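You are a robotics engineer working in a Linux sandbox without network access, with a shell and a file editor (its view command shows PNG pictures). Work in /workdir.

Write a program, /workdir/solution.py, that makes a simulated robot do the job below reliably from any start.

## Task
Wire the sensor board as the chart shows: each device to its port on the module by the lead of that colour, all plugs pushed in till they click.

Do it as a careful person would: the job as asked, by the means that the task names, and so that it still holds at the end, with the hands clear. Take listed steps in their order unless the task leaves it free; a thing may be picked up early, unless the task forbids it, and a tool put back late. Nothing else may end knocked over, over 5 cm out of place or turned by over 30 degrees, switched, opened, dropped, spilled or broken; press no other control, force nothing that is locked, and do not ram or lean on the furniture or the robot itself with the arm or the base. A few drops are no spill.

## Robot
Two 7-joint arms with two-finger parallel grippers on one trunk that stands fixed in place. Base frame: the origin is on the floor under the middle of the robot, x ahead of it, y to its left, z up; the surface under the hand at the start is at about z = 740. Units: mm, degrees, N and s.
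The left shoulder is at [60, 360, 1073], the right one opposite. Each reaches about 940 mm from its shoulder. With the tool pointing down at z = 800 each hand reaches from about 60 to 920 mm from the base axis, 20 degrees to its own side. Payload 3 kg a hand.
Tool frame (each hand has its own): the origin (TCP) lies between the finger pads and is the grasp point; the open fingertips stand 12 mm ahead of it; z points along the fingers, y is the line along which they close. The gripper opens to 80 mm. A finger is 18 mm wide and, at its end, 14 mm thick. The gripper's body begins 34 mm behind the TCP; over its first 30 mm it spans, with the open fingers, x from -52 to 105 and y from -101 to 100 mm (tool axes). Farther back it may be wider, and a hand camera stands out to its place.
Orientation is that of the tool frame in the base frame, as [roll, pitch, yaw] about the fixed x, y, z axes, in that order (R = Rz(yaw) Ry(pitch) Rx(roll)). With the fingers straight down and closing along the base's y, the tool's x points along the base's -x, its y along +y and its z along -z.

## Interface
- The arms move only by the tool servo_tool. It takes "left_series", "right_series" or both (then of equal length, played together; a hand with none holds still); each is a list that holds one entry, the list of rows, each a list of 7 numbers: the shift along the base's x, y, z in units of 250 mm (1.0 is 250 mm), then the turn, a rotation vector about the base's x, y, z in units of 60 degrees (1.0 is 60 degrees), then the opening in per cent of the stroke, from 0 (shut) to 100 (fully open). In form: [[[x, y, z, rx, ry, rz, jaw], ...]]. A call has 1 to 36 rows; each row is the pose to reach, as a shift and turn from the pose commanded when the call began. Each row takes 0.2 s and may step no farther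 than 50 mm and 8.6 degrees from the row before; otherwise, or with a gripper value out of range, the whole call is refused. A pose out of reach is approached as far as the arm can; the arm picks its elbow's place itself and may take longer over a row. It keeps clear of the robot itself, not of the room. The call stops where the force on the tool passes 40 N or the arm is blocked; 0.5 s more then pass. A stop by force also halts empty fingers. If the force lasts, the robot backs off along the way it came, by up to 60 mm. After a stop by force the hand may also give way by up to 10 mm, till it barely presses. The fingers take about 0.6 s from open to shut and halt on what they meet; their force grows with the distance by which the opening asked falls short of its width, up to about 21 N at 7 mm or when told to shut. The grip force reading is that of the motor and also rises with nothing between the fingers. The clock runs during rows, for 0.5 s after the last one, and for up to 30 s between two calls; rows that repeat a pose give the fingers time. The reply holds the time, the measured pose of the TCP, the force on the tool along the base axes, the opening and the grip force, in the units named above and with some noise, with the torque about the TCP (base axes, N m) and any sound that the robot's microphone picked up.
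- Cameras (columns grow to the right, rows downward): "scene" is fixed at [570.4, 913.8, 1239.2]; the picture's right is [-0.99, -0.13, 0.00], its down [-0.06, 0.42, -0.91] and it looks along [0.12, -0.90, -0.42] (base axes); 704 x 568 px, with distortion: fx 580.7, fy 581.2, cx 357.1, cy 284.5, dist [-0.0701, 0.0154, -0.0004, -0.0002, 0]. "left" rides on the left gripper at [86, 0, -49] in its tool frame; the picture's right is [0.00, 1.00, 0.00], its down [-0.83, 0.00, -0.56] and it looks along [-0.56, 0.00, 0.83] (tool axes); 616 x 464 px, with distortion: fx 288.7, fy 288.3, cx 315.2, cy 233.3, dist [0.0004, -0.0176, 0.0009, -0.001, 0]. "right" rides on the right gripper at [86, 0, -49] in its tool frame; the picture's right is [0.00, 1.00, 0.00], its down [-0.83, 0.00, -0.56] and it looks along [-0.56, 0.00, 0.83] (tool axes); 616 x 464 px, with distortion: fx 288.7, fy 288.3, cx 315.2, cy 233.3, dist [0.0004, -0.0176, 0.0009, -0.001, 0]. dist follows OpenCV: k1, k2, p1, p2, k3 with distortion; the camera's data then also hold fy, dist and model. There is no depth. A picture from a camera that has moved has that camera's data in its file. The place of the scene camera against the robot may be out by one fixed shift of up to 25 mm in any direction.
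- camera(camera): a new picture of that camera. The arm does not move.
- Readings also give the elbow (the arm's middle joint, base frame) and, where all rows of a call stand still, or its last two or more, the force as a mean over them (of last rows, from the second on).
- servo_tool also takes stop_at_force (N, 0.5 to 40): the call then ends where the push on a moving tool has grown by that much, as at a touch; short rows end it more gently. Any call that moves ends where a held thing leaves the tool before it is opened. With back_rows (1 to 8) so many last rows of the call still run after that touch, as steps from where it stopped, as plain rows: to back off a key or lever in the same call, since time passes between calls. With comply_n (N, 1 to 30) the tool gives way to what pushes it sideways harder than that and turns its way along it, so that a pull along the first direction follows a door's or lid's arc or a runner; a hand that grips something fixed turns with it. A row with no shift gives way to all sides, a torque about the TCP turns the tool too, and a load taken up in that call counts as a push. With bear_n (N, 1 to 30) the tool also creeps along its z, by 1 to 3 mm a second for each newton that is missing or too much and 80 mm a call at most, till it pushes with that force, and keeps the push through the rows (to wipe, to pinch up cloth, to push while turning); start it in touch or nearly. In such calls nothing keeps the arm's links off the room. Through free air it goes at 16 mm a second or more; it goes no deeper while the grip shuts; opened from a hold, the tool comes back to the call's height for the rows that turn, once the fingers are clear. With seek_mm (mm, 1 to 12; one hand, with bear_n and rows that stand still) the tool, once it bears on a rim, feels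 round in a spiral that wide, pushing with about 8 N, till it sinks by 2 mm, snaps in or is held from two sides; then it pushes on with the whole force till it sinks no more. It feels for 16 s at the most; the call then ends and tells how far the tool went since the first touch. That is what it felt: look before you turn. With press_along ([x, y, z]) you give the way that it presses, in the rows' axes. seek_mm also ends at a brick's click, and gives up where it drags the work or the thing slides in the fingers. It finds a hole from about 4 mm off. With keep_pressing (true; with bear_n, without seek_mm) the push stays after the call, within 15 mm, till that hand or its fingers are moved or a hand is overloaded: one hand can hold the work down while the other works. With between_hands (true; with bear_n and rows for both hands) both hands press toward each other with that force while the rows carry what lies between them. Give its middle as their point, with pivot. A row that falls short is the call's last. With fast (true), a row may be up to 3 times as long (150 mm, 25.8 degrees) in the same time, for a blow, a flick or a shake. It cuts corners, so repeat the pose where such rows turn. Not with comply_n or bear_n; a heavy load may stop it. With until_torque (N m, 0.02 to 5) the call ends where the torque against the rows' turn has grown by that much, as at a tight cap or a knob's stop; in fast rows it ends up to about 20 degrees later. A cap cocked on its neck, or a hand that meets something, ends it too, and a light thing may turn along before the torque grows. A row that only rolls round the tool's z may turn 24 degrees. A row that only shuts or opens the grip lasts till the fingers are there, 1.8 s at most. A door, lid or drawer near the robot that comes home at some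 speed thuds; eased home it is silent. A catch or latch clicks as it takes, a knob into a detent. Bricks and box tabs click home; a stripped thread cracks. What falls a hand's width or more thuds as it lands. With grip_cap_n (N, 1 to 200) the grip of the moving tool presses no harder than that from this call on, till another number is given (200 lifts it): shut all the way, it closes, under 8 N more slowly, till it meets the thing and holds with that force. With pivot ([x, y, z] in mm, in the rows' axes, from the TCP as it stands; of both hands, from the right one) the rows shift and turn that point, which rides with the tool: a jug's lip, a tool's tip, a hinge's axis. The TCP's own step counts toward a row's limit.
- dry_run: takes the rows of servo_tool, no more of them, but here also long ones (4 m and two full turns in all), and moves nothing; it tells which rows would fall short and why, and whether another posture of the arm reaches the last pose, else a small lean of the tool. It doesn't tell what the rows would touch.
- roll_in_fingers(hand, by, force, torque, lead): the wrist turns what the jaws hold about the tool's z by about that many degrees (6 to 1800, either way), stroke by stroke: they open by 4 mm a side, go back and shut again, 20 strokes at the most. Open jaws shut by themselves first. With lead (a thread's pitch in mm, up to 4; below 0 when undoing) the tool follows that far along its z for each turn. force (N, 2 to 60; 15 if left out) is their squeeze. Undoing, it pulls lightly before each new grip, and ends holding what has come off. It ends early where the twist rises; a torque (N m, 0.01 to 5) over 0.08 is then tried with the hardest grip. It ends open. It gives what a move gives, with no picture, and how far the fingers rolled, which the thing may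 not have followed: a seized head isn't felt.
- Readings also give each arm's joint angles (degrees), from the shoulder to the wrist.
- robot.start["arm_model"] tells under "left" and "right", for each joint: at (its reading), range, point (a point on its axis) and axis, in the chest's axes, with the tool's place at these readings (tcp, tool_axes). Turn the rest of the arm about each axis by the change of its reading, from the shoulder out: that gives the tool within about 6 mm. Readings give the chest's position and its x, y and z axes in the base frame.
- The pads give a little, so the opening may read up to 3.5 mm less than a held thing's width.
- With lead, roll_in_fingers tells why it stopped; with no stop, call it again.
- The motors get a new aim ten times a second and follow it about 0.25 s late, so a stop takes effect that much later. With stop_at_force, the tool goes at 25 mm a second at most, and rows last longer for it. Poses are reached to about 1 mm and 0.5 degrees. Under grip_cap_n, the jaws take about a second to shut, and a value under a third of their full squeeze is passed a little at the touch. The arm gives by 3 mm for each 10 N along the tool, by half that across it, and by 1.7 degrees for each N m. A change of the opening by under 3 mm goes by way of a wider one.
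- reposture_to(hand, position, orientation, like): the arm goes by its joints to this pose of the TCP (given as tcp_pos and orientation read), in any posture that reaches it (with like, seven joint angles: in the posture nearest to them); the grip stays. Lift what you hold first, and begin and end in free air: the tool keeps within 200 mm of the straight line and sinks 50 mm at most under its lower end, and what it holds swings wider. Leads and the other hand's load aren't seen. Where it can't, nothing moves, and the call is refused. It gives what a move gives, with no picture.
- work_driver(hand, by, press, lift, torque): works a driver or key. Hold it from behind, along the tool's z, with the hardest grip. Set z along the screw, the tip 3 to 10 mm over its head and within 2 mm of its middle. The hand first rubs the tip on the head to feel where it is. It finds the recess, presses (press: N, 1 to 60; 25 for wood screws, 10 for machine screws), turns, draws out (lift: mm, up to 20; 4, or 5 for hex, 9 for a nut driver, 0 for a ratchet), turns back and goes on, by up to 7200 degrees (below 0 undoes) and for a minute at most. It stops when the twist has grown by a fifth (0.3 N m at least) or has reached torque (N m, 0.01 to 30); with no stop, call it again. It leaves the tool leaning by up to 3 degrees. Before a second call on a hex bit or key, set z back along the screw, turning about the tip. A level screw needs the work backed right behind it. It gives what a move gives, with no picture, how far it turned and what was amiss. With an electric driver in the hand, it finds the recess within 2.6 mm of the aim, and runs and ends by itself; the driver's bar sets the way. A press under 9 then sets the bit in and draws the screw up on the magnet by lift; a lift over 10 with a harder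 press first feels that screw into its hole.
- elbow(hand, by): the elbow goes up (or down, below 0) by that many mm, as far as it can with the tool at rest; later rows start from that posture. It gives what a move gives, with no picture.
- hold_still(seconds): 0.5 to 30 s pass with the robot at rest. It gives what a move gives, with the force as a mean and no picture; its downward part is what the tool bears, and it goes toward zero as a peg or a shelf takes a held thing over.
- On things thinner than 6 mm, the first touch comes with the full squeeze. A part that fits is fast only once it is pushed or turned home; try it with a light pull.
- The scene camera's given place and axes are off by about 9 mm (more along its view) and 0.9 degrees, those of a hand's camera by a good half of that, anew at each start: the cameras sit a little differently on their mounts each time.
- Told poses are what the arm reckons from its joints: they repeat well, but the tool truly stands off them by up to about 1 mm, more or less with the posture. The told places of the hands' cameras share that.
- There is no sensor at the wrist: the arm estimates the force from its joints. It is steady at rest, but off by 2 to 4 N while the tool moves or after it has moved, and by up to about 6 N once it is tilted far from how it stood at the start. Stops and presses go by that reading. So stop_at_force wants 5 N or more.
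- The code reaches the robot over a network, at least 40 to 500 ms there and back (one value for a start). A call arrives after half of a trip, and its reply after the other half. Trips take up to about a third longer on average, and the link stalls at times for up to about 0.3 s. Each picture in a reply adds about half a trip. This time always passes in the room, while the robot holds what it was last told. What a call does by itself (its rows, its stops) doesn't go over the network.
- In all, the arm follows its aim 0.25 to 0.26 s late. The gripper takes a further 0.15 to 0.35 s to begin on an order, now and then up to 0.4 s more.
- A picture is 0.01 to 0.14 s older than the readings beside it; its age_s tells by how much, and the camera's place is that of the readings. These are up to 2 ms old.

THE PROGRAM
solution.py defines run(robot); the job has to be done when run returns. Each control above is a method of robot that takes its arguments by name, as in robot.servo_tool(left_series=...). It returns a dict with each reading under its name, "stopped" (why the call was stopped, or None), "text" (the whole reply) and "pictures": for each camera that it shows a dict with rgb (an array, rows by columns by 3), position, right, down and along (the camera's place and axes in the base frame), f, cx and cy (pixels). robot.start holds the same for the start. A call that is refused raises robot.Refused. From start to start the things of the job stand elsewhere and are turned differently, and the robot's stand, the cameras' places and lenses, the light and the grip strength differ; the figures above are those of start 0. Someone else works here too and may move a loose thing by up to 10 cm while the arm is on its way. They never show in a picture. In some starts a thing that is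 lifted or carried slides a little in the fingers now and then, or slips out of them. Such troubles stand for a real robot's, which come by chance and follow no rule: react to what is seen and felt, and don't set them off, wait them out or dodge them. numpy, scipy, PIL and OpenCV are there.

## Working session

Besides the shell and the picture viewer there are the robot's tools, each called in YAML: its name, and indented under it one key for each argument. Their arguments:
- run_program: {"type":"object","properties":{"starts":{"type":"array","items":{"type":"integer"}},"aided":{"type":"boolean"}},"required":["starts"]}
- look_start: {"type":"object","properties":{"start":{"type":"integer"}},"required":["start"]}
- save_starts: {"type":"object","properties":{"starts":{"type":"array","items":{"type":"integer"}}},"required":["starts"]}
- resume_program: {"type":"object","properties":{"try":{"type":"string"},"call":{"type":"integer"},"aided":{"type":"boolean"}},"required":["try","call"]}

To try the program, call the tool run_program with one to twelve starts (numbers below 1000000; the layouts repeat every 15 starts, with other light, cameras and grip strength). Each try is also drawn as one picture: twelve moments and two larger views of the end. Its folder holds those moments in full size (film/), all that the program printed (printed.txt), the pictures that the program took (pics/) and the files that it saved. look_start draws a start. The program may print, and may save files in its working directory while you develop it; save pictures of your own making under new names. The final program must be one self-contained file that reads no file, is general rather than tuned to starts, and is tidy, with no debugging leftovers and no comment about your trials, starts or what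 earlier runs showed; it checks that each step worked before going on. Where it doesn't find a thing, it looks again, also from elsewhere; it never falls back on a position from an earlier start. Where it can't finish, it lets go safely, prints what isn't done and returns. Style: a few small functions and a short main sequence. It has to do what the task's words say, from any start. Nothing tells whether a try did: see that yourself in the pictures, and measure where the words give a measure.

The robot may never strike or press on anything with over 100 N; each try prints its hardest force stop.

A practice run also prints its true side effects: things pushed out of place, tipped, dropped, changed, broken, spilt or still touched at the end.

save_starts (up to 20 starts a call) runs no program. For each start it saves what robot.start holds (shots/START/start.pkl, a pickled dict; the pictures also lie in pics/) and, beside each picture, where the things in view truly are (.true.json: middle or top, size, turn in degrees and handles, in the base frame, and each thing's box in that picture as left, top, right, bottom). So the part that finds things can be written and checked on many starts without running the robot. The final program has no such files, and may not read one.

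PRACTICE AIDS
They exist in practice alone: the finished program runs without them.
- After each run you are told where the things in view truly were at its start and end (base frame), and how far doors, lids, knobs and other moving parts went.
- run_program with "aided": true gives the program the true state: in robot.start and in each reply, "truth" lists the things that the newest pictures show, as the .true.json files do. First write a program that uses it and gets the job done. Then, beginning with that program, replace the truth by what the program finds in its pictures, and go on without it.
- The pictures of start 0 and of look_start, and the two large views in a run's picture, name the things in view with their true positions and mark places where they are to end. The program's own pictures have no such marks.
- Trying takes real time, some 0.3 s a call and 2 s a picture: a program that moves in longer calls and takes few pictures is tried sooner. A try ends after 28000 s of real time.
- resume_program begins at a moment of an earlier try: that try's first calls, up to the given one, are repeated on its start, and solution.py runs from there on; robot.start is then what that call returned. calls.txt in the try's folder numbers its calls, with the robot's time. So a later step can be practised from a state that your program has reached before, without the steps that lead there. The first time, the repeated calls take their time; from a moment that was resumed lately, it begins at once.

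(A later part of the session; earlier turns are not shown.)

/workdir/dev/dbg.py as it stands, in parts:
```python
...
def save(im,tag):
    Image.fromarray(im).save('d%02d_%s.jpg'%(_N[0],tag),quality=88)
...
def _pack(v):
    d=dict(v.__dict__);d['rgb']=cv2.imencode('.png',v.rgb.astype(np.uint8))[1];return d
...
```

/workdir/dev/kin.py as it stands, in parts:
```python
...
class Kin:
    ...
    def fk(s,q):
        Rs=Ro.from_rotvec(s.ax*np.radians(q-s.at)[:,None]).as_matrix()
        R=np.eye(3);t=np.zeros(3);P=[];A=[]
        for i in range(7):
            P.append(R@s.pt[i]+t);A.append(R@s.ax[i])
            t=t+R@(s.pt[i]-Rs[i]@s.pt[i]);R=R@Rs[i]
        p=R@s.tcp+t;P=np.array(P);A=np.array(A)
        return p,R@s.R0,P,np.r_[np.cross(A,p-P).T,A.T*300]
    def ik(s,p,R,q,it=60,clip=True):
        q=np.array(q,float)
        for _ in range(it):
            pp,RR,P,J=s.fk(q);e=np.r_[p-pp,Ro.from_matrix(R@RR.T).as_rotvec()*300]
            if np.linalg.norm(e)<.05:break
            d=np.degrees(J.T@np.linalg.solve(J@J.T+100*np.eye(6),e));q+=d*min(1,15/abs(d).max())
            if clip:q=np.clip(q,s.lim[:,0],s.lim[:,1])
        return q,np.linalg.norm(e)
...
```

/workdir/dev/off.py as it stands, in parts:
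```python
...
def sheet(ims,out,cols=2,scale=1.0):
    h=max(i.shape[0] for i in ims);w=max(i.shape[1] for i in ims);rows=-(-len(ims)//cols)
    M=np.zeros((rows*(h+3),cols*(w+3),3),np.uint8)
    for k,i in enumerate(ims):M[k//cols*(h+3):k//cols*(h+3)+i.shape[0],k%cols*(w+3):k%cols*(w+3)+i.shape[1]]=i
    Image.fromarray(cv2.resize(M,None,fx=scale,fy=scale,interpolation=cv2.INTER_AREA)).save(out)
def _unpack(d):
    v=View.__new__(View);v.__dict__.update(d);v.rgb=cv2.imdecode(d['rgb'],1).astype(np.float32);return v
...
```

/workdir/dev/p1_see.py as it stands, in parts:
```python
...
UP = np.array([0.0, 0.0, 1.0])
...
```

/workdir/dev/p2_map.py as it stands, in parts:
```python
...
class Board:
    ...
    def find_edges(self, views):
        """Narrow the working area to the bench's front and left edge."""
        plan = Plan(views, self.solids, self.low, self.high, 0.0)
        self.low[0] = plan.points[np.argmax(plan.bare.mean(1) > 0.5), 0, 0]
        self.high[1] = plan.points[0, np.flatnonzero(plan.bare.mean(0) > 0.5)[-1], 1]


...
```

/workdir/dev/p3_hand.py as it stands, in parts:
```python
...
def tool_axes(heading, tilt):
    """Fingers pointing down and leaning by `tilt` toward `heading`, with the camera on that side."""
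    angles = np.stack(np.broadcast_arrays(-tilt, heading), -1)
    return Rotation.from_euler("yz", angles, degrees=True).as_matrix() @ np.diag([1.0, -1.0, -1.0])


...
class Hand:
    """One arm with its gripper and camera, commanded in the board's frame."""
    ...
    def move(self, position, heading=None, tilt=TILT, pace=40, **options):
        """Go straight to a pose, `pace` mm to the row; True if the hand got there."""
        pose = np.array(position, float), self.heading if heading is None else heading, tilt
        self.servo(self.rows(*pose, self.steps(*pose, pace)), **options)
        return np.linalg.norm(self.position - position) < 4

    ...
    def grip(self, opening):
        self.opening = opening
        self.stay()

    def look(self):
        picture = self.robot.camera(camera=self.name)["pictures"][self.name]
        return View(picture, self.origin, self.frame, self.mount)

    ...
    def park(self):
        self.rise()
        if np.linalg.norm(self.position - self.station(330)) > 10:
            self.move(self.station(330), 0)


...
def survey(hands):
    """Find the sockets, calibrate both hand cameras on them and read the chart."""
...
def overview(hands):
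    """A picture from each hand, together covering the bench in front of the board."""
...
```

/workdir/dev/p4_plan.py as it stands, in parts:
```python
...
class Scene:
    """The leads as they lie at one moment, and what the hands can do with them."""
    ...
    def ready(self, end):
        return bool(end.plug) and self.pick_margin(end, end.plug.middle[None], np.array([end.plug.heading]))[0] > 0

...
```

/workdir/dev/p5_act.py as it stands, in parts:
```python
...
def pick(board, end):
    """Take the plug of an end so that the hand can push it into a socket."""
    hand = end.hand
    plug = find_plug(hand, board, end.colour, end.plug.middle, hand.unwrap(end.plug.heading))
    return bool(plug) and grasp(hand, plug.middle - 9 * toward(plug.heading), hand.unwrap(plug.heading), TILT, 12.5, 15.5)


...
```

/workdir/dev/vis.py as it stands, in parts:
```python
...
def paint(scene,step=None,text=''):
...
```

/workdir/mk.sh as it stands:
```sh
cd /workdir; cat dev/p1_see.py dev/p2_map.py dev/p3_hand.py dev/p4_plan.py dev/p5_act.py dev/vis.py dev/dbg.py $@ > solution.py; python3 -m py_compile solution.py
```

```bash
cd /workdir; cat dev/p5_act.py dev/vis.py dev/dbg.py dev/off.py; cat lg.sh st.py
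```

```text
# ---------------------------------------------------------------- doing it

def look_closely(hand, board, point, heading, height):
    """A plan of the surroundings of a point, from straight above it."""
    hand.rise()
    hand.move([*(point - 45 * toward(heading))[:2], SAFE], heading)
    low, high = np.maximum(point[:2] - 65, board.low + 2), np.minimum(point[:2] + 65, board.high - 2)
    return Plan([hand.look()], board.boxes(), low, high, height)


def find_plug(hand, board, colour, point, heading):
    """The plug that was seen at this point, as it lies now; None if it has gone."""
    plugs = look_closely(hand, board, point, heading, PLUG_RADIUS).plugs(colour)
    return next((plug for plug in plugs if np.linalg.norm(plug.middle - point) < 18), None)


def find_cable(hand, board, colour, point, heading):
    """The cable's middle and its heading (either way along it) near this point; None if it has gone."""
    plan = look_closely(hand, board, point, heading, 2.5)
    cells = plan.points[plan.masks[colour] & (np.linalg.norm(plan.points - point, axis=-1) < 13)]
    if len(cells) > 30:
        along = np.linalg.svd(cells - cells.mean(0), full_matrices=False)[2][0]
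        return Plug(cells.mean(0), np.degrees(np.arctan2(along[1], along[0])))


def touch_bench(hand, tilt):
    """Lower the fingers onto the bench; False if something else is under them."""
    level = touch_height(tilt)
    spot = [*hand.position[:2], level - 4]
    for _ in range(2):
        hand.move(spot, tilt=tilt, pace=1.5, stop_at_force=6)
        if hand.position[2] < level + 2.2:
            return hand.move(hand.position + 0.7 * UP, tilt=tilt)
    return False


def grasp(hand, point, heading, tilt, thinnest, thickest):
    """Take what lies on the bench at a point; True if the jaws then show the right thickness."""
    hand.opening = JAWS
    if all(hand.move([*point[:2], z], heading, tilt) for z in (70, touch_height(tilt) + 18)) and touch_bench(hand, tilt):
        hand.grip(0)
    return thinnest < hand.gap < thickest


def let_go(hand):
    hand.grip(JAWS + 4)
    hand.rise()


def rake(board, step):
    """Set the shut fingers behind a lead and draw it toward the robot."""
    hand, point, tilt = step.hand, step.point, step.tilt
    hand.opening = 0.0
    cable = find_cable(hand, board, step.colour, point, 0)
    if cable is None:
        return
    x, y, level = cable.middle[0] + step.behind - 2, point[1], touch_height(tilt)
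    if all(hand.move([x - 22, y, z], 0, tilt) for z in (100, level + 22)):
        hand.move([x, y, level + np.clip(-8 - x, 1, 17)], 0, tilt, pace=3, stop_at_force=6)
        touch_bench(hand, tilt)
        hand.move([step.goal_x - 2, y, hand.position[2] + 0.5], 0, TILT, pace=5, stop_at_force=8)


def drag(board, step):
    """Take a lead by its plug or cable, slide it over the bench and put it down."""
    hand = step.hand
    found = (find_plug if step.on_plug else find_cable)(hand, board, step.colour, step.point, step.heading)
    if found is None:
        return
    heading = step.heading + wrap(2 * (found.heading - step.heading)) / 2
    point = found.middle - 5 * step.on_plug * toward(found.heading)
    if grasp(hand, point, heading, 0, *((11, 16) if step.on_plug else (0.8, 9))):
        level = hand.position[2]
        hand.move(hand.position + 6 * UP, heading, 0)
        hand.move(hand.position + step.shift, heading + step.turn, 0, pace=5, stop_at_force=8)
        hand.move([*hand.position[:2], level], tilt=0, pace=3, stop_at_force=6)
    let_go(hand)


def pick(board, end):
    """Take the plug of an end so that the hand can push it into a socket."""
    hand = end.hand
    plug = find_plug(hand, board, end.colour, end.plug.middle, hand.unwrap(end.plug.heading))
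    return bool(plug) and grasp(hand, plug.middle - 9 * toward(plug.heading), hand.unwrap(plug.heading), TILT, 12.5, 15.5)


def draw_out(board, ends):
    """Lift a lead, slip it out from under the wired loops and bring its plugs before the board."""
    hands = [end.hand for end in ends]
    move_both(hands, [([*hand.position[:2], 75], hand.heading) for hand in hands], pace=15)
    if len(ends) == 2:
        middle = (hands[0].position[1] + hands[1].position[1]) / 2
        ys = [middle + hand.side * (SPAN - 30) / 2 for hand in hands]
        move_both(hands, [([board.low[0] - 50, y, 75], 90 * hand.side) for hand, y in zip(hands, ys)], pace=10)
        move_both(hands, [([board.low[0] - 50, y, 170], 90 * hand.side) for hand, y in zip(hands, ys)])
    first = ends[0]
    y = board.sockets[first.socket, 1]
    move_both(hands, [([-180, y - first.hand.side * 280 * k, 170], 10 * k * hand.side) for k, hand in enumerate(hands)])


def plug_in(board, end):
    """Push the held plug into its socket; True once it has clicked."""
    hand, socket = end.hand, board.sockets[end.socket]
    hand.move(socket + [-100, 0, 70], 0, pace=25)
    in_hand(hand, end)  # DEBUG
    for lift in (0, -3, 3):
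        if hand.gap < 10:
            return False
        hand.move(socket + [-57, 0, 8.4 + lift], 0, pace=15)
        hand.move(socket + [-44, 0, 8.4 + lift], 0, pace=4, stop_at_force=8)
        hand.stay(4, bear_n=15, seek_mm=5, press_along=[1, 0, 0])
        if "snap" in hand.reply["text"].partition("heard")[2]:
            return True
    hand.move(socket + [-70, 0, 7.8], 0, pace=5)
    return False


def wire(board, ends):
    """Take up the loose ends of a lead and plug them in, the one farther from the board's middle first."""
    ends = sorted(ends, key=lambda end: -abs(board.sockets[end.socket, 1] - board.sockets[:, 1].mean()))
    if not all(pick(board, end) for end in ends):
        for end in ends:
            let_go(end.hand)
        return
    draw_out(board, ends)
    for end in ends:
        if plug_in(board, end):
            board.filled.add(end.socket)
        end.hand.grip(28)
        end.hand.move(end.hand.position + [-15, 0, 80])
        end.hand.park()


def run(robot):
    hands = [Hand(robot, "left"), Hand(robot, "right")]
    board = survey(hands)
    board.find_edges(overview(hands))
    for _ in range(45):
        step = Scene(hands, board, overview(hands)).next_step()
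        if step is None:
            break
        busy = step[0].hand if isinstance(step, list) else step.hand
        for hand in hands:
            if hand is not busy or isinstance(step, list):
                hand.park()
        if isinstance(step, list):
            wire(board, step)
        else:
            board.tried.append(step.point)
            (rake if isinstance(step, Rake) else drag)(board, step)
    if len(board.filled) < 10:
        print("not done:", sorted(set(range(10)) - board.filled))


# ---- development only
import pickle, time, io
from PIL import Image
np.set_printoptions(precision=1,suppress=True,linewidth=220)
PAL={'yellow':(255,230,0),'orange':(255,120,0),'green':(0,190,0),'purple':(170,0,220),'black':(0,0,0),'metal':(255,255,255)}
def photo(plan):
    return np.nan_to_num(plan.ratio*130*BENCH_TINT).clip(0,255).astype(np.uint8)[::-1,::-1]
def paint(scene,step=None,text=''):
    plan=scene.plan;im=np.nan_to_num(plan.ratio*130*BENCH_TINT).clip(0,255).astype(np.uint8)
    px=lambda p:(int(round(p[1]-plan.points[0,0,1])),int(round(p[0]-plan.points[0,0,0])))
    for l in scene.loops:
        for p in l[::4]:cv2.circle(im,px(p),1,(255,255,255),-1)
    for c,ends in scene.leads.items():
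        for e in ends:
            for p in e.path[::5]:cv2.circle(im,px(p),0,(255,255,255),-1)
            if e.plug:cv2.arrowedLine(im,px(e.plug.middle-28*toward(e.plug.heading)),px(e.plug.middle+34*toward(e.plug.heading)),(0,255,0) if scene.ready(e) else (255,0,0),1,tipLength=.15)
            else:cv2.circle(im,px(e.path[0]),6,(255,0,0),1)
    for s in (step if isinstance(step,list) else [step]):
        if isinstance(s,Rake):cv2.line(im,px(s.point+[s.behind,-14,0]),px(s.point+[s.behind,14,0]),(0,255,255),2);cv2.arrowedLine(im,px(s.point),px([s.goal_x,s.point[1]]),(0,255,255),1)
        if isinstance(s,Drag):
            for p,h in ((s.point,s.heading),(s.point+s.shift,s.heading+s.turn)):cv2.line(im,px(p-25*toward(h+90)),px(p+25*toward(h+90)),(255,0,255),2)
            cv2.arrowedLine(im,px(s.point),px(s.point+s.shift),(255,0,255),1)
    im=np.ascontiguousarray(im[::-1,::-1]);cv2.putText(im,text,(4,im.shape[0]-6),0,.5,(255,255,255),1)
    return im
def describe(s):
    if isinstance(s,Rake):return 'rake %s %s (%d,%d) +%d t%d to %d'%(s.hand.name[0],s.colour,*s.point[:2],s.behind,s.tilt,s.goal_x)
    if isinstance(s,Drag):return 'drag %s %s %s (%d,%d) h%d by (%d,%d) %d'%(s.hand.name[0],s.colour,'plug' if s.on_plug else 'cable',*s.point[:2],s.heading,*s.shift[:2],s.turn)
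    return 'wire %s %d'%(s[0].colour,len(s)) if s else 'none'
_F=[];_N=[0]
def log(*a):
    if not _F:_F.append(open('log.txt','w'))
    print(*a,file=_F[0],flush=True)
def save(im,tag):
    Image.fromarray(im).save('d%02d_%s.jpg'%(_N[0],tag),quality=88)
_servo=Hand.servo
def _heard(r):return ' '.join(l for l in r['text'].split('\n') if l.startswith('heard'))[:50]
def _why(r):return (r['stopped'] or '').split('): ')[-1][:44]
def _logged(self,rows,**o):
    goal=self.position+np.array(rows[-1][:3])@self.frame*250
    ok=_servo(self,rows,**o);r=self.reply;n=self.name;_C[0]+=1
    err=np.linalg.norm(goal-self.position)
    log('  %d %s'%(_C[0],n[0]),self.position,'h%.0f'%self.heading,'E%.1f'%err,'F',np.round(r[n+'_force']).astype(int),'g%.1f'%self.gap,'q',np.round(r[n+'_joint angles']).astype(int),_why(r),_heard(r),'FAR' if err>4 and ok else '','ELBOW%d'%r['left_elbow'][1] if r['left_elbow'][1]>570 else '')
    return ok
Hand.servo=_logged;_C=[0]
_look=Hand.look
def _looked(self):
    _C[0]+=1;return _look(self)
Hand.look=_looked
_both=move_both
def move_both(hands,poses,pace=25,**k):
    ok=_both(hands,poses,pace,**k);r=hands[0].reply;_C[0]+=1
    errs=[np.linalg.norm(h.position-p[0]) for h,p in zip(hands,poses)]
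    log('  %d both'%_C[0],*[str(h.position)+' h%.0f E%.1f g%.1f F%s'%(h.heading,e,h.gap,np.round(r[h.name+'_force']).astype(int)) for h,e in zip(hands,errs)],_why(r),_heard(r),'FAR' if max(errs)>4 and ok else '')
    return ok
def _pack(v):
    d=dict(v.__dict__);d['rgb']=cv2.imencode('.png',v.rgb.astype(np.uint8))[1];return d
_init=Scene.__init__
def _inited(self,hands,board,views):
    _N[0]+=1
    pickle.dump((dict(board.__dict__),[(h.origin,h.frame,h.mount) for h in hands],[_pack(v) for v in views]),open('s%02d.pkl'%_N[0],'wb'))
    _init(self,hands,board,views)
Scene.__init__=_inited
_next=Scene.next_step
def _stepped(self):
    s=_next(self);t=describe(s)
    log('STEP',_N[0],'call',_C[0],'t%.0f'%max(h.reply['t'] for h in self.hands),t,'filled',sorted(self.board.filled));save(paint(self,s,'%d %s'%(_N[0],t)),'step');return s
Scene.next_step=_stepped
def in_hand(hand,end):
    v=hand.look();pickle.dump((_pack(v),hand.position,hand.axes,end.colour),open('h%02d%s.pkl'%(_N[0],hand.name[0]),'wb'))
import pickle,glob,json,time,types
for f in('p1_see','p2_map','p3_hand','p4_plan','vis'):exec(compile(open(f'/workdir/dev/{f}.py').read(),f,'exec'))
def survey_log(s):
    return pickle.load(open(glob.glob(f'/workdir/runs/00[78]_start{s}/log.pkl')[0],'rb'))
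def fake_hands(O):
    hs=[Hand(types.SimpleNamespace(start={}),n) for n in('left','right')]
    for h in hs:h.origin=O
    return hs
def load_layout(s):
    S,ml,mr=pickle.load(open('/workdir/dev/cal.pkl','rb'))[s];O=np.array([S[:,0].mean(),0,S[0,2]-SOCKET_HEIGHT])
    board=Board(S-O,'yellow green purple green yellow orange purple black orange black'.split())
    views=[View(r['pictures'][c],O,np.eye(3),ml if c=='left' else mr) for t,c,r in survey_log(s) if t=='home']
    return fake_hands(O),board,views
def sheet(ims,out,cols=2,scale=1.0):
    h=max(i.shape[0] for i in ims);w=max(i.shape[1] for i in ims);rows=-(-len(ims)//cols)
    M=np.zeros((rows*(h+3),cols*(w+3),3),np.uint8)
    for k,i in enumerate(ims):M[k//cols*(h+3):k//cols*(h+3)+i.shape[0],k%cols*(w+3):k%cols*(w+3)+i.shape[1]]=i
    Image.fromarray(cv2.resize(M,None,fx=scale,fy=scale,interpolation=cv2.INTER_AREA)).save(out)
def _unpack(d):
    v=View.__new__(View);v.__dict__.update(d);v.rgb=cv2.imdecode(d['rgb'],1).astype(np.float32);return v
def load_step(run,n):
    b,hs,vs=pickle.load(open(glob.glob(f'/workdir/runs/{run}/s{n:02d}.pkl')[0],'rb'))
    board=Board.__new__(Board);board.__dict__.update(b);hands=fake_hands(hs[0][0])
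    for h,(o,f,m) in zip(hands,hs):h.origin,h.frame,h.mount=o,f,m
    return hands,board,[_unpack(v) for v in vs]
grep -hE "STEP|FAR|passed|blocked|ELBOW|left the|thud|NOTE" /workdir/runs/$1/log.txt | sed -E 's/  +/ /g; s/filled .*//' | cut -c1-${2:-150}
import sys,glob,cv2,numpy as np
# python3 st.py RUN scale [first last]
R=glob.glob('/workdir/runs/'+sys.argv[1])[0];sc=float(sys.argv[2]);fs=sorted(glob.glob(R+'/d*_step.jpg'))
if len(sys.argv)>3:fs=[f for f in fs if int(sys.argv[3])<=int(f.split('/')[-1][1:3])<=int(sys.argv[4])]
ims=[cv2.resize(cv2.imread(f),None,fx=sc,fy=sc,interpolation=cv2.INTER_AREA) for f in fs]
h,w=ims[0].shape[:2];cols=max(1,1560//w);rows=-(-len(ims)//cols);M=np.zeros((rows*(h+2),min(cols,len(ims))*(w+2),3),np.uint8)
for k,i in enumerate(ims):M[k//cols*(h+2):k//cols*(h+2)+h,k%cols*(w+2):k%cols*(w+2)+w]=i
cv2.imwrite('/workdir/v/a.png',M)
```

View /workdir/start0/pics/000_scene.png

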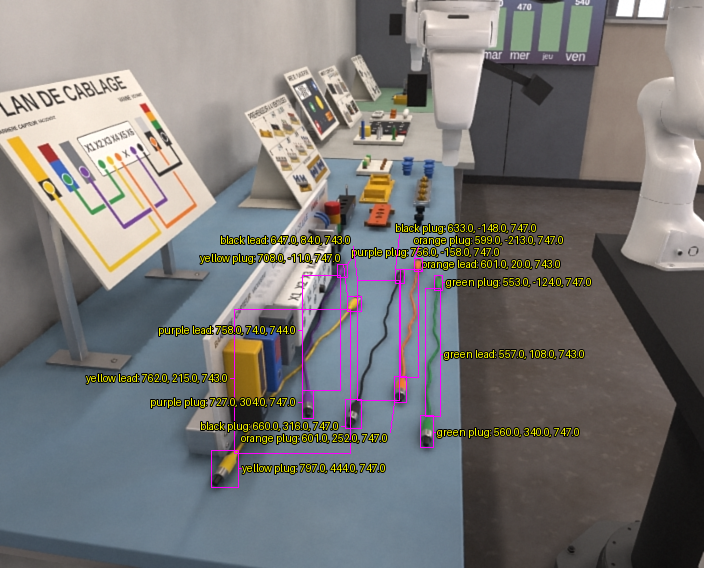

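```bash
cd /workdir; ls runs; ls runs/014_start0 | head -30; ls runs/014_start0/h*; cat dev/t16.py; python3 st.py '014*' 0.53 1 12
```

```text
002_start0
003_start0
004_start0
005_start0
006_start0
007_start0
007_start1
007_start2
007_start3
007_start4
007_start5
007_start6
007_start7
008_start10
008_start11
008_start12
008_start13
008_start14
008_start8
008_start9
009_start0
010_start0
011_start0
012_start0
013_start1
014_start0
calls.txt
d01_step.jpg
d02_step.jpg
d03_step.jpg
d04_step.jpg
d05_step.jpg
d06_step.jpg
d07_step.jpg
d08_step.jpg
d09_step.jpg
d10_step.jpg
d11_step.jpg
d12_step.jpg
d13_step.jpg
d14_step.jpg
d15_step.jpg
d16_step.jpg
d17_step.jpg
d18_step.jpg
d19_step.jpg
d20_step.jpg
d21_step.jpg
d22_step.jpg
d23_step.jpg
d24_step.jpg
d25_step.jpg
d26_step.jpg
d27_step.jpg
d28_step.jpg
d29_step.jpg
runs/014_start0/h08l.pkl
runs/014_start0/h08r.pkl
runs/014_start0/h10l.pkl
runs/014_start0/h10r.pkl
runs/014_start0/h14l.pkl
runs/014_start0/h14r.pkl
exec(open('dev/off.py').read())
ims=[]
for n in (9,10,11,14,15,24,45):
    hands,board,views=load_step('014*',n);o=[]
    pl=Plan(views,board.solids,(-60,-260),(2,420),56.0);ims.append(cv2.resize(photo(pl),None,fx=2,fy=2))
    for k,(s,c) in enumerate(zip(board.sockets,board.colours)):
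        P=grid(np.arange(-50,0),s[1]+np.arange(-4,5),[0]);own=pl.masks[c][pl.cells(P)].mean(1)
        fit=np.convolve(own,np.r_[-np.ones(6),np.ones(18)],'valid');o.append('%s%.1f/%d'%('*'*(k in board.filled),fit.max()/18,fit.argmax()-50+18))
    print(n,*o)
sheet(ims[::2],'v/a.png',1)
```

View /workdir/v/a.png

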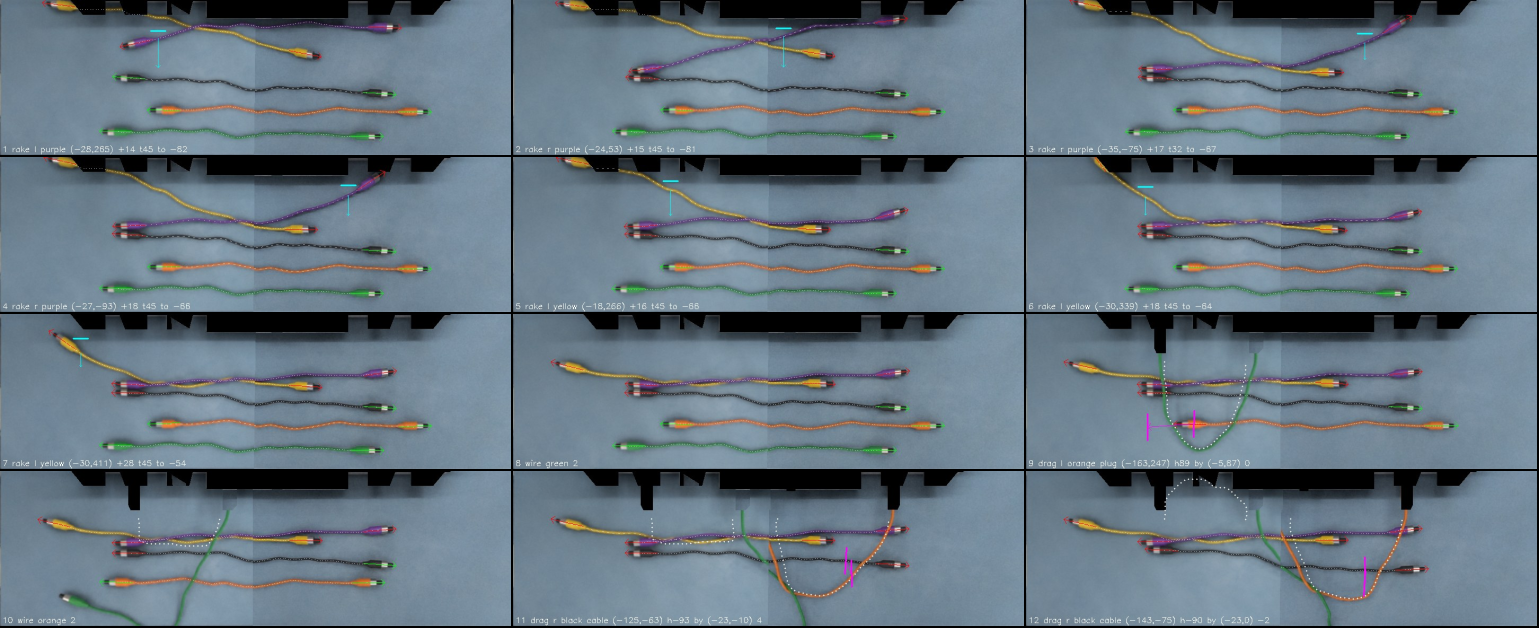

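```bash
cd /workdir; cat > dev/t17.py <<'EOF'
exec(open('dev/off.py').read())
import sys
ims=[]
for f in sorted(glob.glob('runs/%s/h*.pkl'%sys.argv[1])):
    d,pos,ax,c=pickle.load(open(f,'rb'));v=_unpack(d)
    ims.append(v.rgb.astype(np.uint8)[200:464,150:480])
sheet(ims,'v/b.png',3,1.4)
EOF
python3 dev/t17.py '014*'
```

```text
(no output)
```

View /workdir/v/b.png

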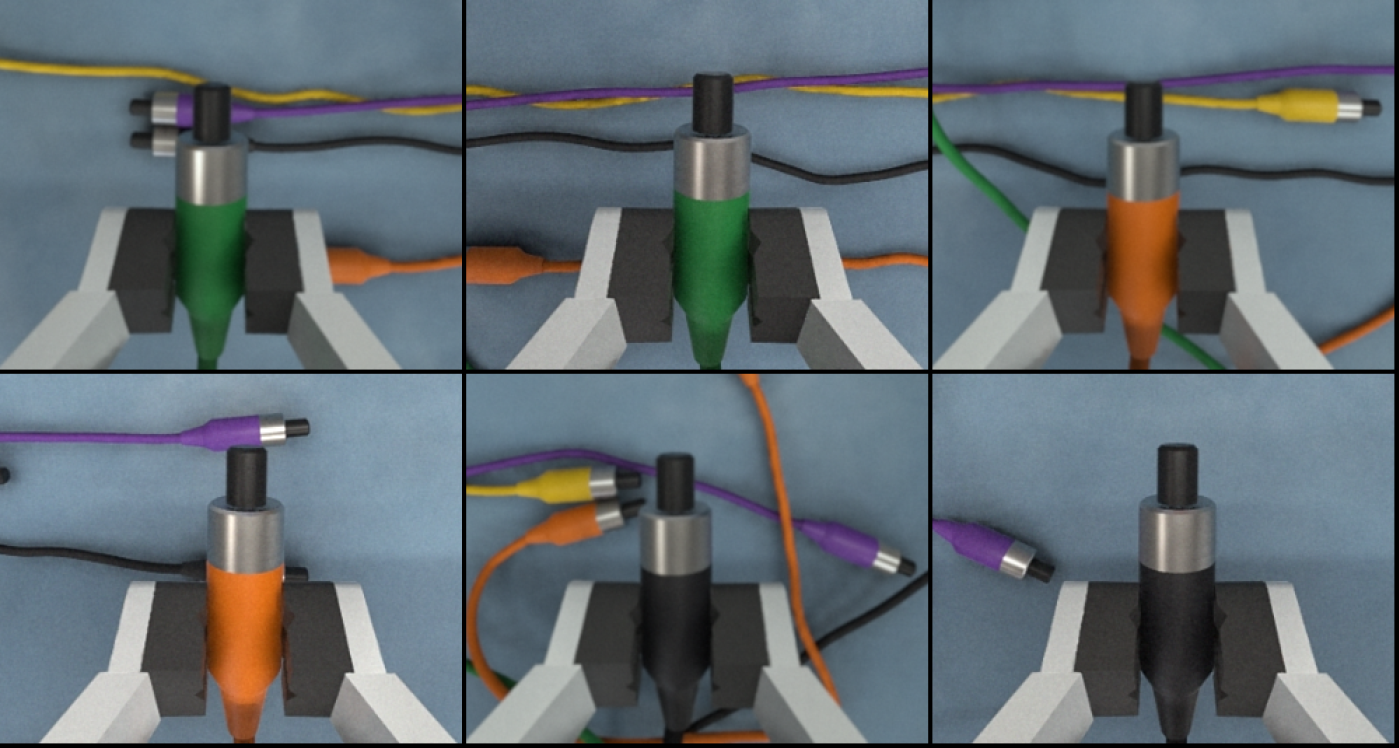

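```bash
cd /workdir; for r in 011_start0 014_start0 007_start0 007_start7 008_start8 008_start14; do echo $r $(ls -lt --time-style=+%H:%M:%S runs/$r | awk 'NR==2{print $6,$7}') $(ls -ltr --time-style=+%H:%M:%S runs/$r | awk 'NR==2{print $6,$7}') $(wc -l < runs/$r/calls.txt) $(tail -1 runs/$r/calls.txt | cut -c1-60); done; nproc; grep -E "^STEP" runs/014_start0/log.txt | head -12 | cut -c1-60; sed -n '/^STEP 8 /,/^STEP 9 /p' runs/014_start0/log.txt | cut -c1-170; python3 - <<'EOF'
import pickle
s=pickle.load(open('/workdir/shots/0/start.pkl','rb'))
for j in s['arm_model']['left'] if isinstance(s['arm_model']['left'],list) else [s['arm_model']['left']]: print(j)
EOF
cat dev/kin.py | head -60
```

```text
011_start0 15:15:06 film 00:00:00 film.png 250 250 496.8 s camera
014_start0 16:18:58 film 00:00:00 film.png 837 837 1631.0 s servo_tool
007_start0 13:02:50 film 00:00:00 film.png 33 33 48.5 s camera
007_start7 13:01:44 film 00:00:00 film.png 33 33 41.8 s camera
008_start8 13:17:50 film 00:00:00 film.png 33 33 43.4 s camera
008_start14 13:17:50 film 00:00:00 film.png 33 33 41.7 s camera
2
STEP 1 call 37 t68 rake l purple (-28,265) +14 t45 to -82 fi
STEP 2 call 50 t93 rake r purple (-24,53) +15 t45 to -81 fil
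STEP 3 call 63 t119 rake r purple (-35,-75) +17 t32 to -67 f
STEP 4 call 76 t143 rake r purple (-27,-93) +18 t45 to -66 f
STEP 5 call 89 t167 rake l yellow (-18,266) +16 t45 to -66 f
STEP 6 call 102 t192 rake l yellow (-30,339) +18 t45 to -64 
STEP 7 call 116 t220 rake l yellow (-30,411) +28 t45 to -54 
STEP 8 call 129 t244 wire green 2 filled []
STEP 9 call 170 t332 drag l orange plug (-163,247) h89 by (-
STEP 10 call 186 t370 wire orange 2 filled [1, 3]
STEP 11 call 226 t459 drag r black cable (-125,-63) h-93 by 
STEP 12 call 242 t492 drag r black cable (-143,-75) h-90 by 
STEP 8 call 129 t244 wire green 2 filled []
  130 l [-214.3  408.4  235. ] h-0 E1.8 F [-1  2  2] g0.0 q [-112   29   96  148  -80   17 -129]    
  131 r [-215.4 -250.2  235.7] h0 E0.9 F [3 0 1] g0.0 q [ -95   20  102  146  -80   21 -105]    
  132 l [-205.3  299.1  135.5] h89 E1.2 F [1 0 1] g0.0 q [-110  -27  125  132  -13   42  -64]    
  134 l [-204.2  332.4   69.7] h89 E0.6 F [2 1 1] g22.1 q [-118  -36  131  132   -8   32  -67]    
  135 l [-204.1  332.1   32.5] h89 E0.5 F [ 0 -1  1] g22.1 q [-123  -41  136  131   -7   28  -65]    
  136 l [-203.4  331.    15.2] h89 E4.5 F [1 0 2] g22.1 q [-124  -43  138  130   -6   26  -66] the force on the tool changed by as much as    
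  137 l [-203.4  332.1   16.4] h89 E1.2 F [ 2 -1  0] g22.1 q [-124  -43  138  130   -6   26  -66]    
  138 l [-203.6  331.7   15.9] h89 E0.7 F [2 0 2] g13.9 q [-124  -43  138  130   -6   26  -65]    
  139 r [-211.7  -80.3  133.8] h-92 E1.3 F [ 3 -1 -1] g0.0 q [-100  -41  132  108    4   63  -57]    
  141 r [-210.4 -116.5   70.9] h-91 E1.0 F [ 3 -2  0] g22.1 q [-103  -46  134  113    7   52  -59]    
  142 r [-209.2 -116.8   33. ] h-91 E1.3 F [ 2 -1  1] g22.1 q [-106  -50  138  111    9   50  -59]    
  143 r [-209.4 -116.2   15.4] h-91 E4.5 F [ 1 -3 -1] g22.1 q [-107  -52  138  110   10   49  -58] the force on the tool changed by as much as    
  144 r [-209.5 -116.3   16.7] h-91 E0.6 F [ 2 -3 -2] g22.1 q [-107  -52  139  110   10   49  -59]    
  145 r [-209.4 -116.4   16.6] h-91 E0.2 F [ 2 -3 -1] g13.9 q [-107  -52  139  110   10   49  -59]    
  146 both [-203.5  332.    74.6] h89 E0.5 g13.9 F[ 1  1 -1] [-209.9 -116.5   74.9] h-91 E0.5 g13.9 F[4 0 0]   
  147 both [-298.6  324.7   75.2] h90 E0.7 g13.9 F[1 0 1] [-298.8 -110.4   73.9] h-90 E1.2 g13.9 F[ 3  0 -3]   
  148 both [-299.4  325.8  169.9] h90 E0.7 g13.9 F[ 2  0 -1] [-298.8 -109.3  170.6] h-90 E0.8 g13.9 F[ 2 -1  0]   
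  149 both [-180.1  302.4  170.6] h-0 E0.7 g13.9 F[0 1 2] [-179.5   22.3  169.7] h-10 E0.7 g13.9 F[ 3 -2 -2]   
  150 l [-100.1  302.6  119. ] h0 E0.2 F [-1  2  2] g13.9 q [-163  -28  159  125  -65  -10 -112]    
  152 l [-56.7 301.7  57.5] h-0 E0.9 F [1 1 2] g13.9 q [-163  -43  158  113  -62  -14 -110]    
  153 l [-43.9 303.4  57.6] h-0 E0.8 F [-1  2  0] g13.9 q [-149  -54  138   98  -92  -26  -68]    
  154 l [-25.7 303.   58. ] h-0 E18.2 F [1 0 0] g13.9 q [-149  -60  134   88  -98  -31  -56] it sank and bears again, or is held from two heard: snap  
  155 l [-25.7 303.   58. ] h-0 E0.0 F [0 1 1] g28.2 q [-149  -60  134   88  -98  -31  -56]    
  156 l [-40.4 303.6 137.7] h-0 E0.7 F [0 1 2] g28.2 q [-145  -50  130   93 -108  -33  -49]    
  157 l [-214.1  408.5  234.7] h-0 E1.8 F [0 0 2] g28.2 q [-133   -9  114  130 -129  -22  -60]    
  158 r [-101.2  149.6  119.8] h-0 E1.5 F [3 0 0] g13.9 q [-115  -54  151   84   -4   24 -126]    
  160 r [-57.2 149.3  57. ] h0 E0.6 F [ 2 -3  1] g13.9 q [-119  -68  150   68    7   26 -132]    
  161 r [-43.6 148.8  57. ] h0 E0.8 F [ 3 -1  0] g13.9 q [-120  -71  148   64   11   28 -135]    
  162 r [-26.  150.4  59.4] h-0 E17.8 F [ 1 -1 -1] g13.9 q [-123  -75  148   54   11   34 -135] it sank and bears again, or is held from two heard: snap  
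  163 r [-26.  150.4  59.5] h-0 E0.1 F [ 2 -1  0] g27.9 q [-123  -75  148   54   11   34 -135]    
  164 r [-40.6 149.4 137.7] h-0 E2.1 F [ 2  0 -3] g27.9 q [-116  -64  143   67   15   33 -139]    
  165 r [-215.1 -247.8  236.2] h-0 E2.5 F [ 4 -2  0] g27.9 q [ -48  -12   66  154   15    0 -174]    
  166 both [-215.8  261.4  235.4] h0 E1.7 g28.2 F[-2 -1  1] [-214.6 -101.   234.9] h0 E1.1 g27.9 F[ 2 -2  0]   
  repost left [ -96.   22.  101.  147.  -82.   22. -106.] 329.2
  repost right [-55.  20.  83. 136. -76.  32. -93.] 332.4
STEP 9 call 170 t332 drag l orange plug (-163,247) h89 by (-5,87) 0 filled [1, 3]
{'at': [6.17, -8.75, 5.69, 124.39, 0.95, 64.3, 11.34], 'range': [[-164.0, 164.0], [-99.0, 99.0], [-164.0, 164.0], [6.0, 174.0], [-164.0, 164.0], [-33.0, 179.0], [-209.0, 119.0]], 'point': [[60.0, 360.0, 0.0], [60.0, 360.0, 0.0], [12.2, 365.2, 312.3], [92.0, 348.3, 324.8], [466.1, 271.6, 232.7], [466.1, 271.6, 232.7], [552.4, 254.2, 125.7]], 'axis': [[0.0, 0.0, -1.0], [0.1075, 0.9942, 0.0], [0.1512, -0.0163, -0.9884], [0.2044, 0.9788, 0.0151], [-0.8835, 0.1779, 0.4334], [0.1974, 0.9803, 0.0002], [-0.0003, -0.0001, 1.0]], 'slides': [False, False, False, False, False, False, False], 'tcp': [552.4, 254.2, 25.7], 'tool_axes': [[-1.0, 0.0007, -0.0003], [0.0007, 1.0, 0.0001], [0.0003, 0.0001, -1.0]]}
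import numpy as np,pickle
from scipy.spatial.transform import Rotation as Ro
from scipy.optimize import least_squares
np.set_printoptions(precision=0,suppress=True,linewidth=200)
st=pickle.load(open('/workdir/shots/0/start.pkl','rb'))
def rot(yaw=0,tilt=0,roll=0):
    return (Ro.from_euler('z',yaw,degrees=True)*Ro.from_euler('x',roll,degrees=True)*Ro.from_euler('y',-tilt,degrees=True)).as_matrix()@np.diag([-1.,1,-1])
class Kin:
    def __init__(s,h):
        m=st['arm_model'][h];s.at=np.array(m['at']);s.pt=np.array(m['point'])+[0,0,1073];s.ax=np.array(m['axis']);s.ax/=np.linalg.norm(s.ax,axis=1)[:,None]
        s.tcp=np.array(m['tcp'])+[0,0,1073];s.R0=np.array(m['tool_axes']).T;s.lim=np.array(m['range'])
    def fk(s,q):
        Rs=Ro.from_rotvec(s.ax*np.radians(q-s.at)[:,None]).as_matrix()
        R=np.eye(3);t=np.zeros(3);P=[];A=[]
        for i in range(7):
            P.append(R@s.pt[i]+t);A.append(R@s.ax[i])
            t=t+R@(s.pt[i]-Rs[i]@s.pt[i]);R=R@Rs[i]
        p=R@s.tcp+t;P=np.array(P);A=np.array(A)
        return p,R@s.R0,P,np.r_[np.cross(A,p-P).T,A.T*300]
    def ik(s,p,R,q,it=60,clip=True):
        q=np.array(q,float)
        for _ in range(it):
            pp,RR,P,J=s.fk(q);e=np.r_[p-pp,Ro.from_matrix(R@RR.T).as_rotvec()*300]
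            if np.linalg.norm(e)<.05:break
            d=np.degrees(J.T@np.linalg.solve(J@J.T+100*np.eye(6),e));q+=d*min(1,15/abs(d).max())
            if clip:q=np.clip(q,s.lim[:,0],s.lim[:,1])
        return q,np.linalg.norm(e)
    def manifold(s,p,R,q0):
        q0,e=s.ik(p,R,q0,200);out=[q0]
        for sg in (1,-1):
            q=q0;n0=None
            for k in range(60):
                n=np.linalg.svd(s.fk(q)[3])[2][-1]
                n=n*(sg*np.sign(n[0]) if n0 is None else np.sign(n@n0));n0=n
                q,e=s.ik(p,R,q+8*n,clip=False)
                if (q<s.lim[:,0]).any() or (q>s.lim[:,1]).any():break
                out=out+[q] if sg>0 else [q]+out
        return out
if __name__=='__main__':
    K=Kin('left')
    print(K.fk(np.array([-143.9, -59.6, 129.5, 95.0, -90.8, -32.8, 118.7]))[:2])
    for p,R in [([560,331,756],rot(90,30)),([725,301,799],rot(0,30)),([725,64,799],rot(0,30)),([560,331,756],rot(90,18))]:
        print(p)
        for q in K.manifold(np.array(p),R,[8,30,-4,120,0,10,0])[::3]:
            f=K.fk(q);print('  ',q,f[2][3],'smin %.0f'%np.linalg.svd(f[3])[1][-1])
```

```bash
cd /workdir; cat > dev/t18.py <<'EOF'
import sys;sys.path.insert(0,'dev')
from kin import *
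def axes(h,t):return Ro.from_euler('yz',[-t,h],degrees=True).as_matrix()@np.diag([1.,-1,-1])
P={"left":[-98,22,105,148,-80,21,-106],"right":[-55,22,83,138,-78,33,-95]}
O=np.array([765,0,740.])
def follow(K,q,poses):
    for a,b in zip(poses,poses[1:]):
        for s in np.linspace(0,1,12):
            p=np.array(a)+s*(np.array(b)-np.array(a));q,e=K.ik(O+p[:3],axes(*p[3:]),q)
        print('  ',np.array(b),q,'err %.1f'%e,'elbow',K.fk(q)[2][3])
for n,s in(('left',1),('right',-1)):
    K=Kin(n);home=[-215,80+s*180,235,0,32]
    print(n,'holder');follow(K,P[n],[home,[-200,60+s*250,135,90*s,32],[-200,60+s*250,15,90*s,32],[-150,40+s*250,600,90*s,32],[-150,40+s*200,600,90*s,45],[-150,40+s*150,600,90*s,45]])
    print(n,'catcher');follow(K,P[n],[home,[-150,40,260,90*s,-15],[-150,40-s*80,180,90*s,-58],[-150,40-s*200,150,90*s,-58],[-150,40+s*150,170,90*s,32],[-150,40+s*150,170,0,32]])
EOF
python3 dev/t18.py
```

```text
left holder
   [-200  310  135   90   32] [-110.  -29.  123.  131.  -11.   41.  -66.] err 0.0 elbow [ 190.  202. 1328.]
   [-200  310   15   90   32] [-122.  -45.  138.  128.   -2.   29.  -66.] err 0.0 elbow [ 246.  163. 1254.]
   [-150  290  600   90   32] [-107.  -21.  108.   71.  -13.  104.  -90.] err 0.0 elbow [ 174.  253. 1360.]
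   [-150  240  600   90   45] [-106.  -29.  109.   66.  -18.  107.  -90.] err 0.0 elbow [ 183.  209. 1335.]
   [-150  190  600   90   45] [-111.  -36.  113.   54.  -13.  114.  -90.] err 0.0 elbow [ 209.  191. 1309.]
left catcher
   [-150   40  260   90  -15] [-28.  31.  62. 109. -19.  49. -50.] err 0.0 elbow [ 269.  389. 1322.]
   [-150  -40  180   90  -58] [-34.  69.  70. 115. -14.  15. -71.] err 0.0 elbow [ 356.  467. 1159.]
   [-150 -160  150   90  -58] [-13.  73.  64.  99. -13.  12. -68.] err 0.0 elbow [ 382.  360. 1129.]
   [-150  190  170   90   32] [  1.  28.  27. 108. -43.  71. -40.] err 0.0 elbow [ 272.  320. 1318.]
   [-150  190  170    0   32] [-15.  17.  27. 130. -82.  12. -94.] err 0.0 elbow [ 229.  367. 1352.]
right holder
   [-200 -190  135  -90   32] [-22.  36.  54. 116. -58.  76. -27.] err 0.0 elbow [ 292. -383. 1302.]
   [-200 -190   15  -90   32] [-15.  50.  44. 112. -69.  71. -19.] err 0.0 elbow [ 345. -377. 1232.]
   [-150 -210  600  -90   32] [ -8.  28.  59.  53. -56. 127. -66.] err 0.0 elbow [ 252. -315. 1333.]
   [-150 -160  600  -90   45] [ 17.  39.  47.  35. -78. 138. -75.] err 0.0 elbow [ 271. -230. 1285.]
   [-150 -110  600  -90   45] [ 60.  49. -71.  32.   1. 126. -93.] err 23.3 elbow [ 254. -176. 1260.]
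right catcher
   [-150   40  260  -90  -15] [-19.  43.  64.  99. -32.  54. -38.] err 0.0 elbow [ 312. -368. 1280.]
   [-150  120  180  -90  -58] [-23.  76.  70. 104. -32.  16. -55.] err 0.0 elbow [ 379. -413. 1120.]
   [-150  240  150  -90  -58] [ -2.  82.  66.  82. -31.  16. -54.] err 0.0 elbow [ 380. -296. 1084.]
   [-150 -110  170  -90   32] [  1.  37.  37.  97. -47.  81. -33.] err 0.0 elbow [ 302. -305. 1285.]
   [-150 -110  170    0   32] [-19.  25.  42. 125. -83.  25. -90.] err 0.0 elbow [ 255. -369. 1335.]
```

```bash
cd /workdir; sed -i "s/r\['left_elbow'\]\[1\]>570/r['left_elbow'][1]>610/" dev/dbg.py; cat > dev/x4.py <<'EOF'

def aim(hand,target,heading,tilt,distance):
    axes=tool_axes(heading,tilt)
    hand.move(target-axes@(np.array([86,0,-49])+distance*np.array([-0.56,0,0.83])),heading,tilt)
def run(robot):
    hands=[Hand(robot,"left"),Hand(robot,"right")]
    board=survey(hands);board.find_edges(overview(hands))
    scene=Scene(hands,board,overview(hands))
    rng=np.random.default_rng(int(robot.start['left_tcp_pos'][0]*10))
    ends=[e for es in scene.leads.values() for e in es if scene.ready(e)]
    end=ends[rng.integers(len(ends))];holder=end.hand;catcher=hands[1-hands.index(holder)];s=holder.side
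    save(paint(scene,None,end.colour+holder.name),'step')
    catcher.park()
    if not pick(board,end):print('nopick');return
    holder.move(holder.position+100*UP,90*s,pace=15)
    top=np.array([-150,20+s*260,600.])
    holder.move(top-200*UP,90*s,pace=15)
    holder.move(top,90*s,pace=8)
    shots=[]
    def snap(tag,h):
        v=h.look();shots.append((tag,h.reply['t'],_pack(v)))
    guess=top+[0,-s*50,-430]
    catcher.grip(80)
    aim(catcher,guess,-90*s,-13,260)
    for k in range(8):
        snap('a',catcher);catcher.reply=robot.hold_still(seconds=0.5 if k%2==0 else 2)
    snap('top',holder);robot.camera(camera='scene')
    aim(catcher,guess,-90*s+30,-13,220);snap('b',catcher)
    aim(catcher,guess,-90*s-30,-13,220);snap('c',catcher)
    aim(catcher,guess,-90*s,-58,220);snap('d',catcher)
    pickle.dump((shots,end.colour,holder.name,holder.position,holder.axes),open('hang.pkl','wb'))
EOF
sh mk.sh dev/x4.py
```

```text
(no output)
```

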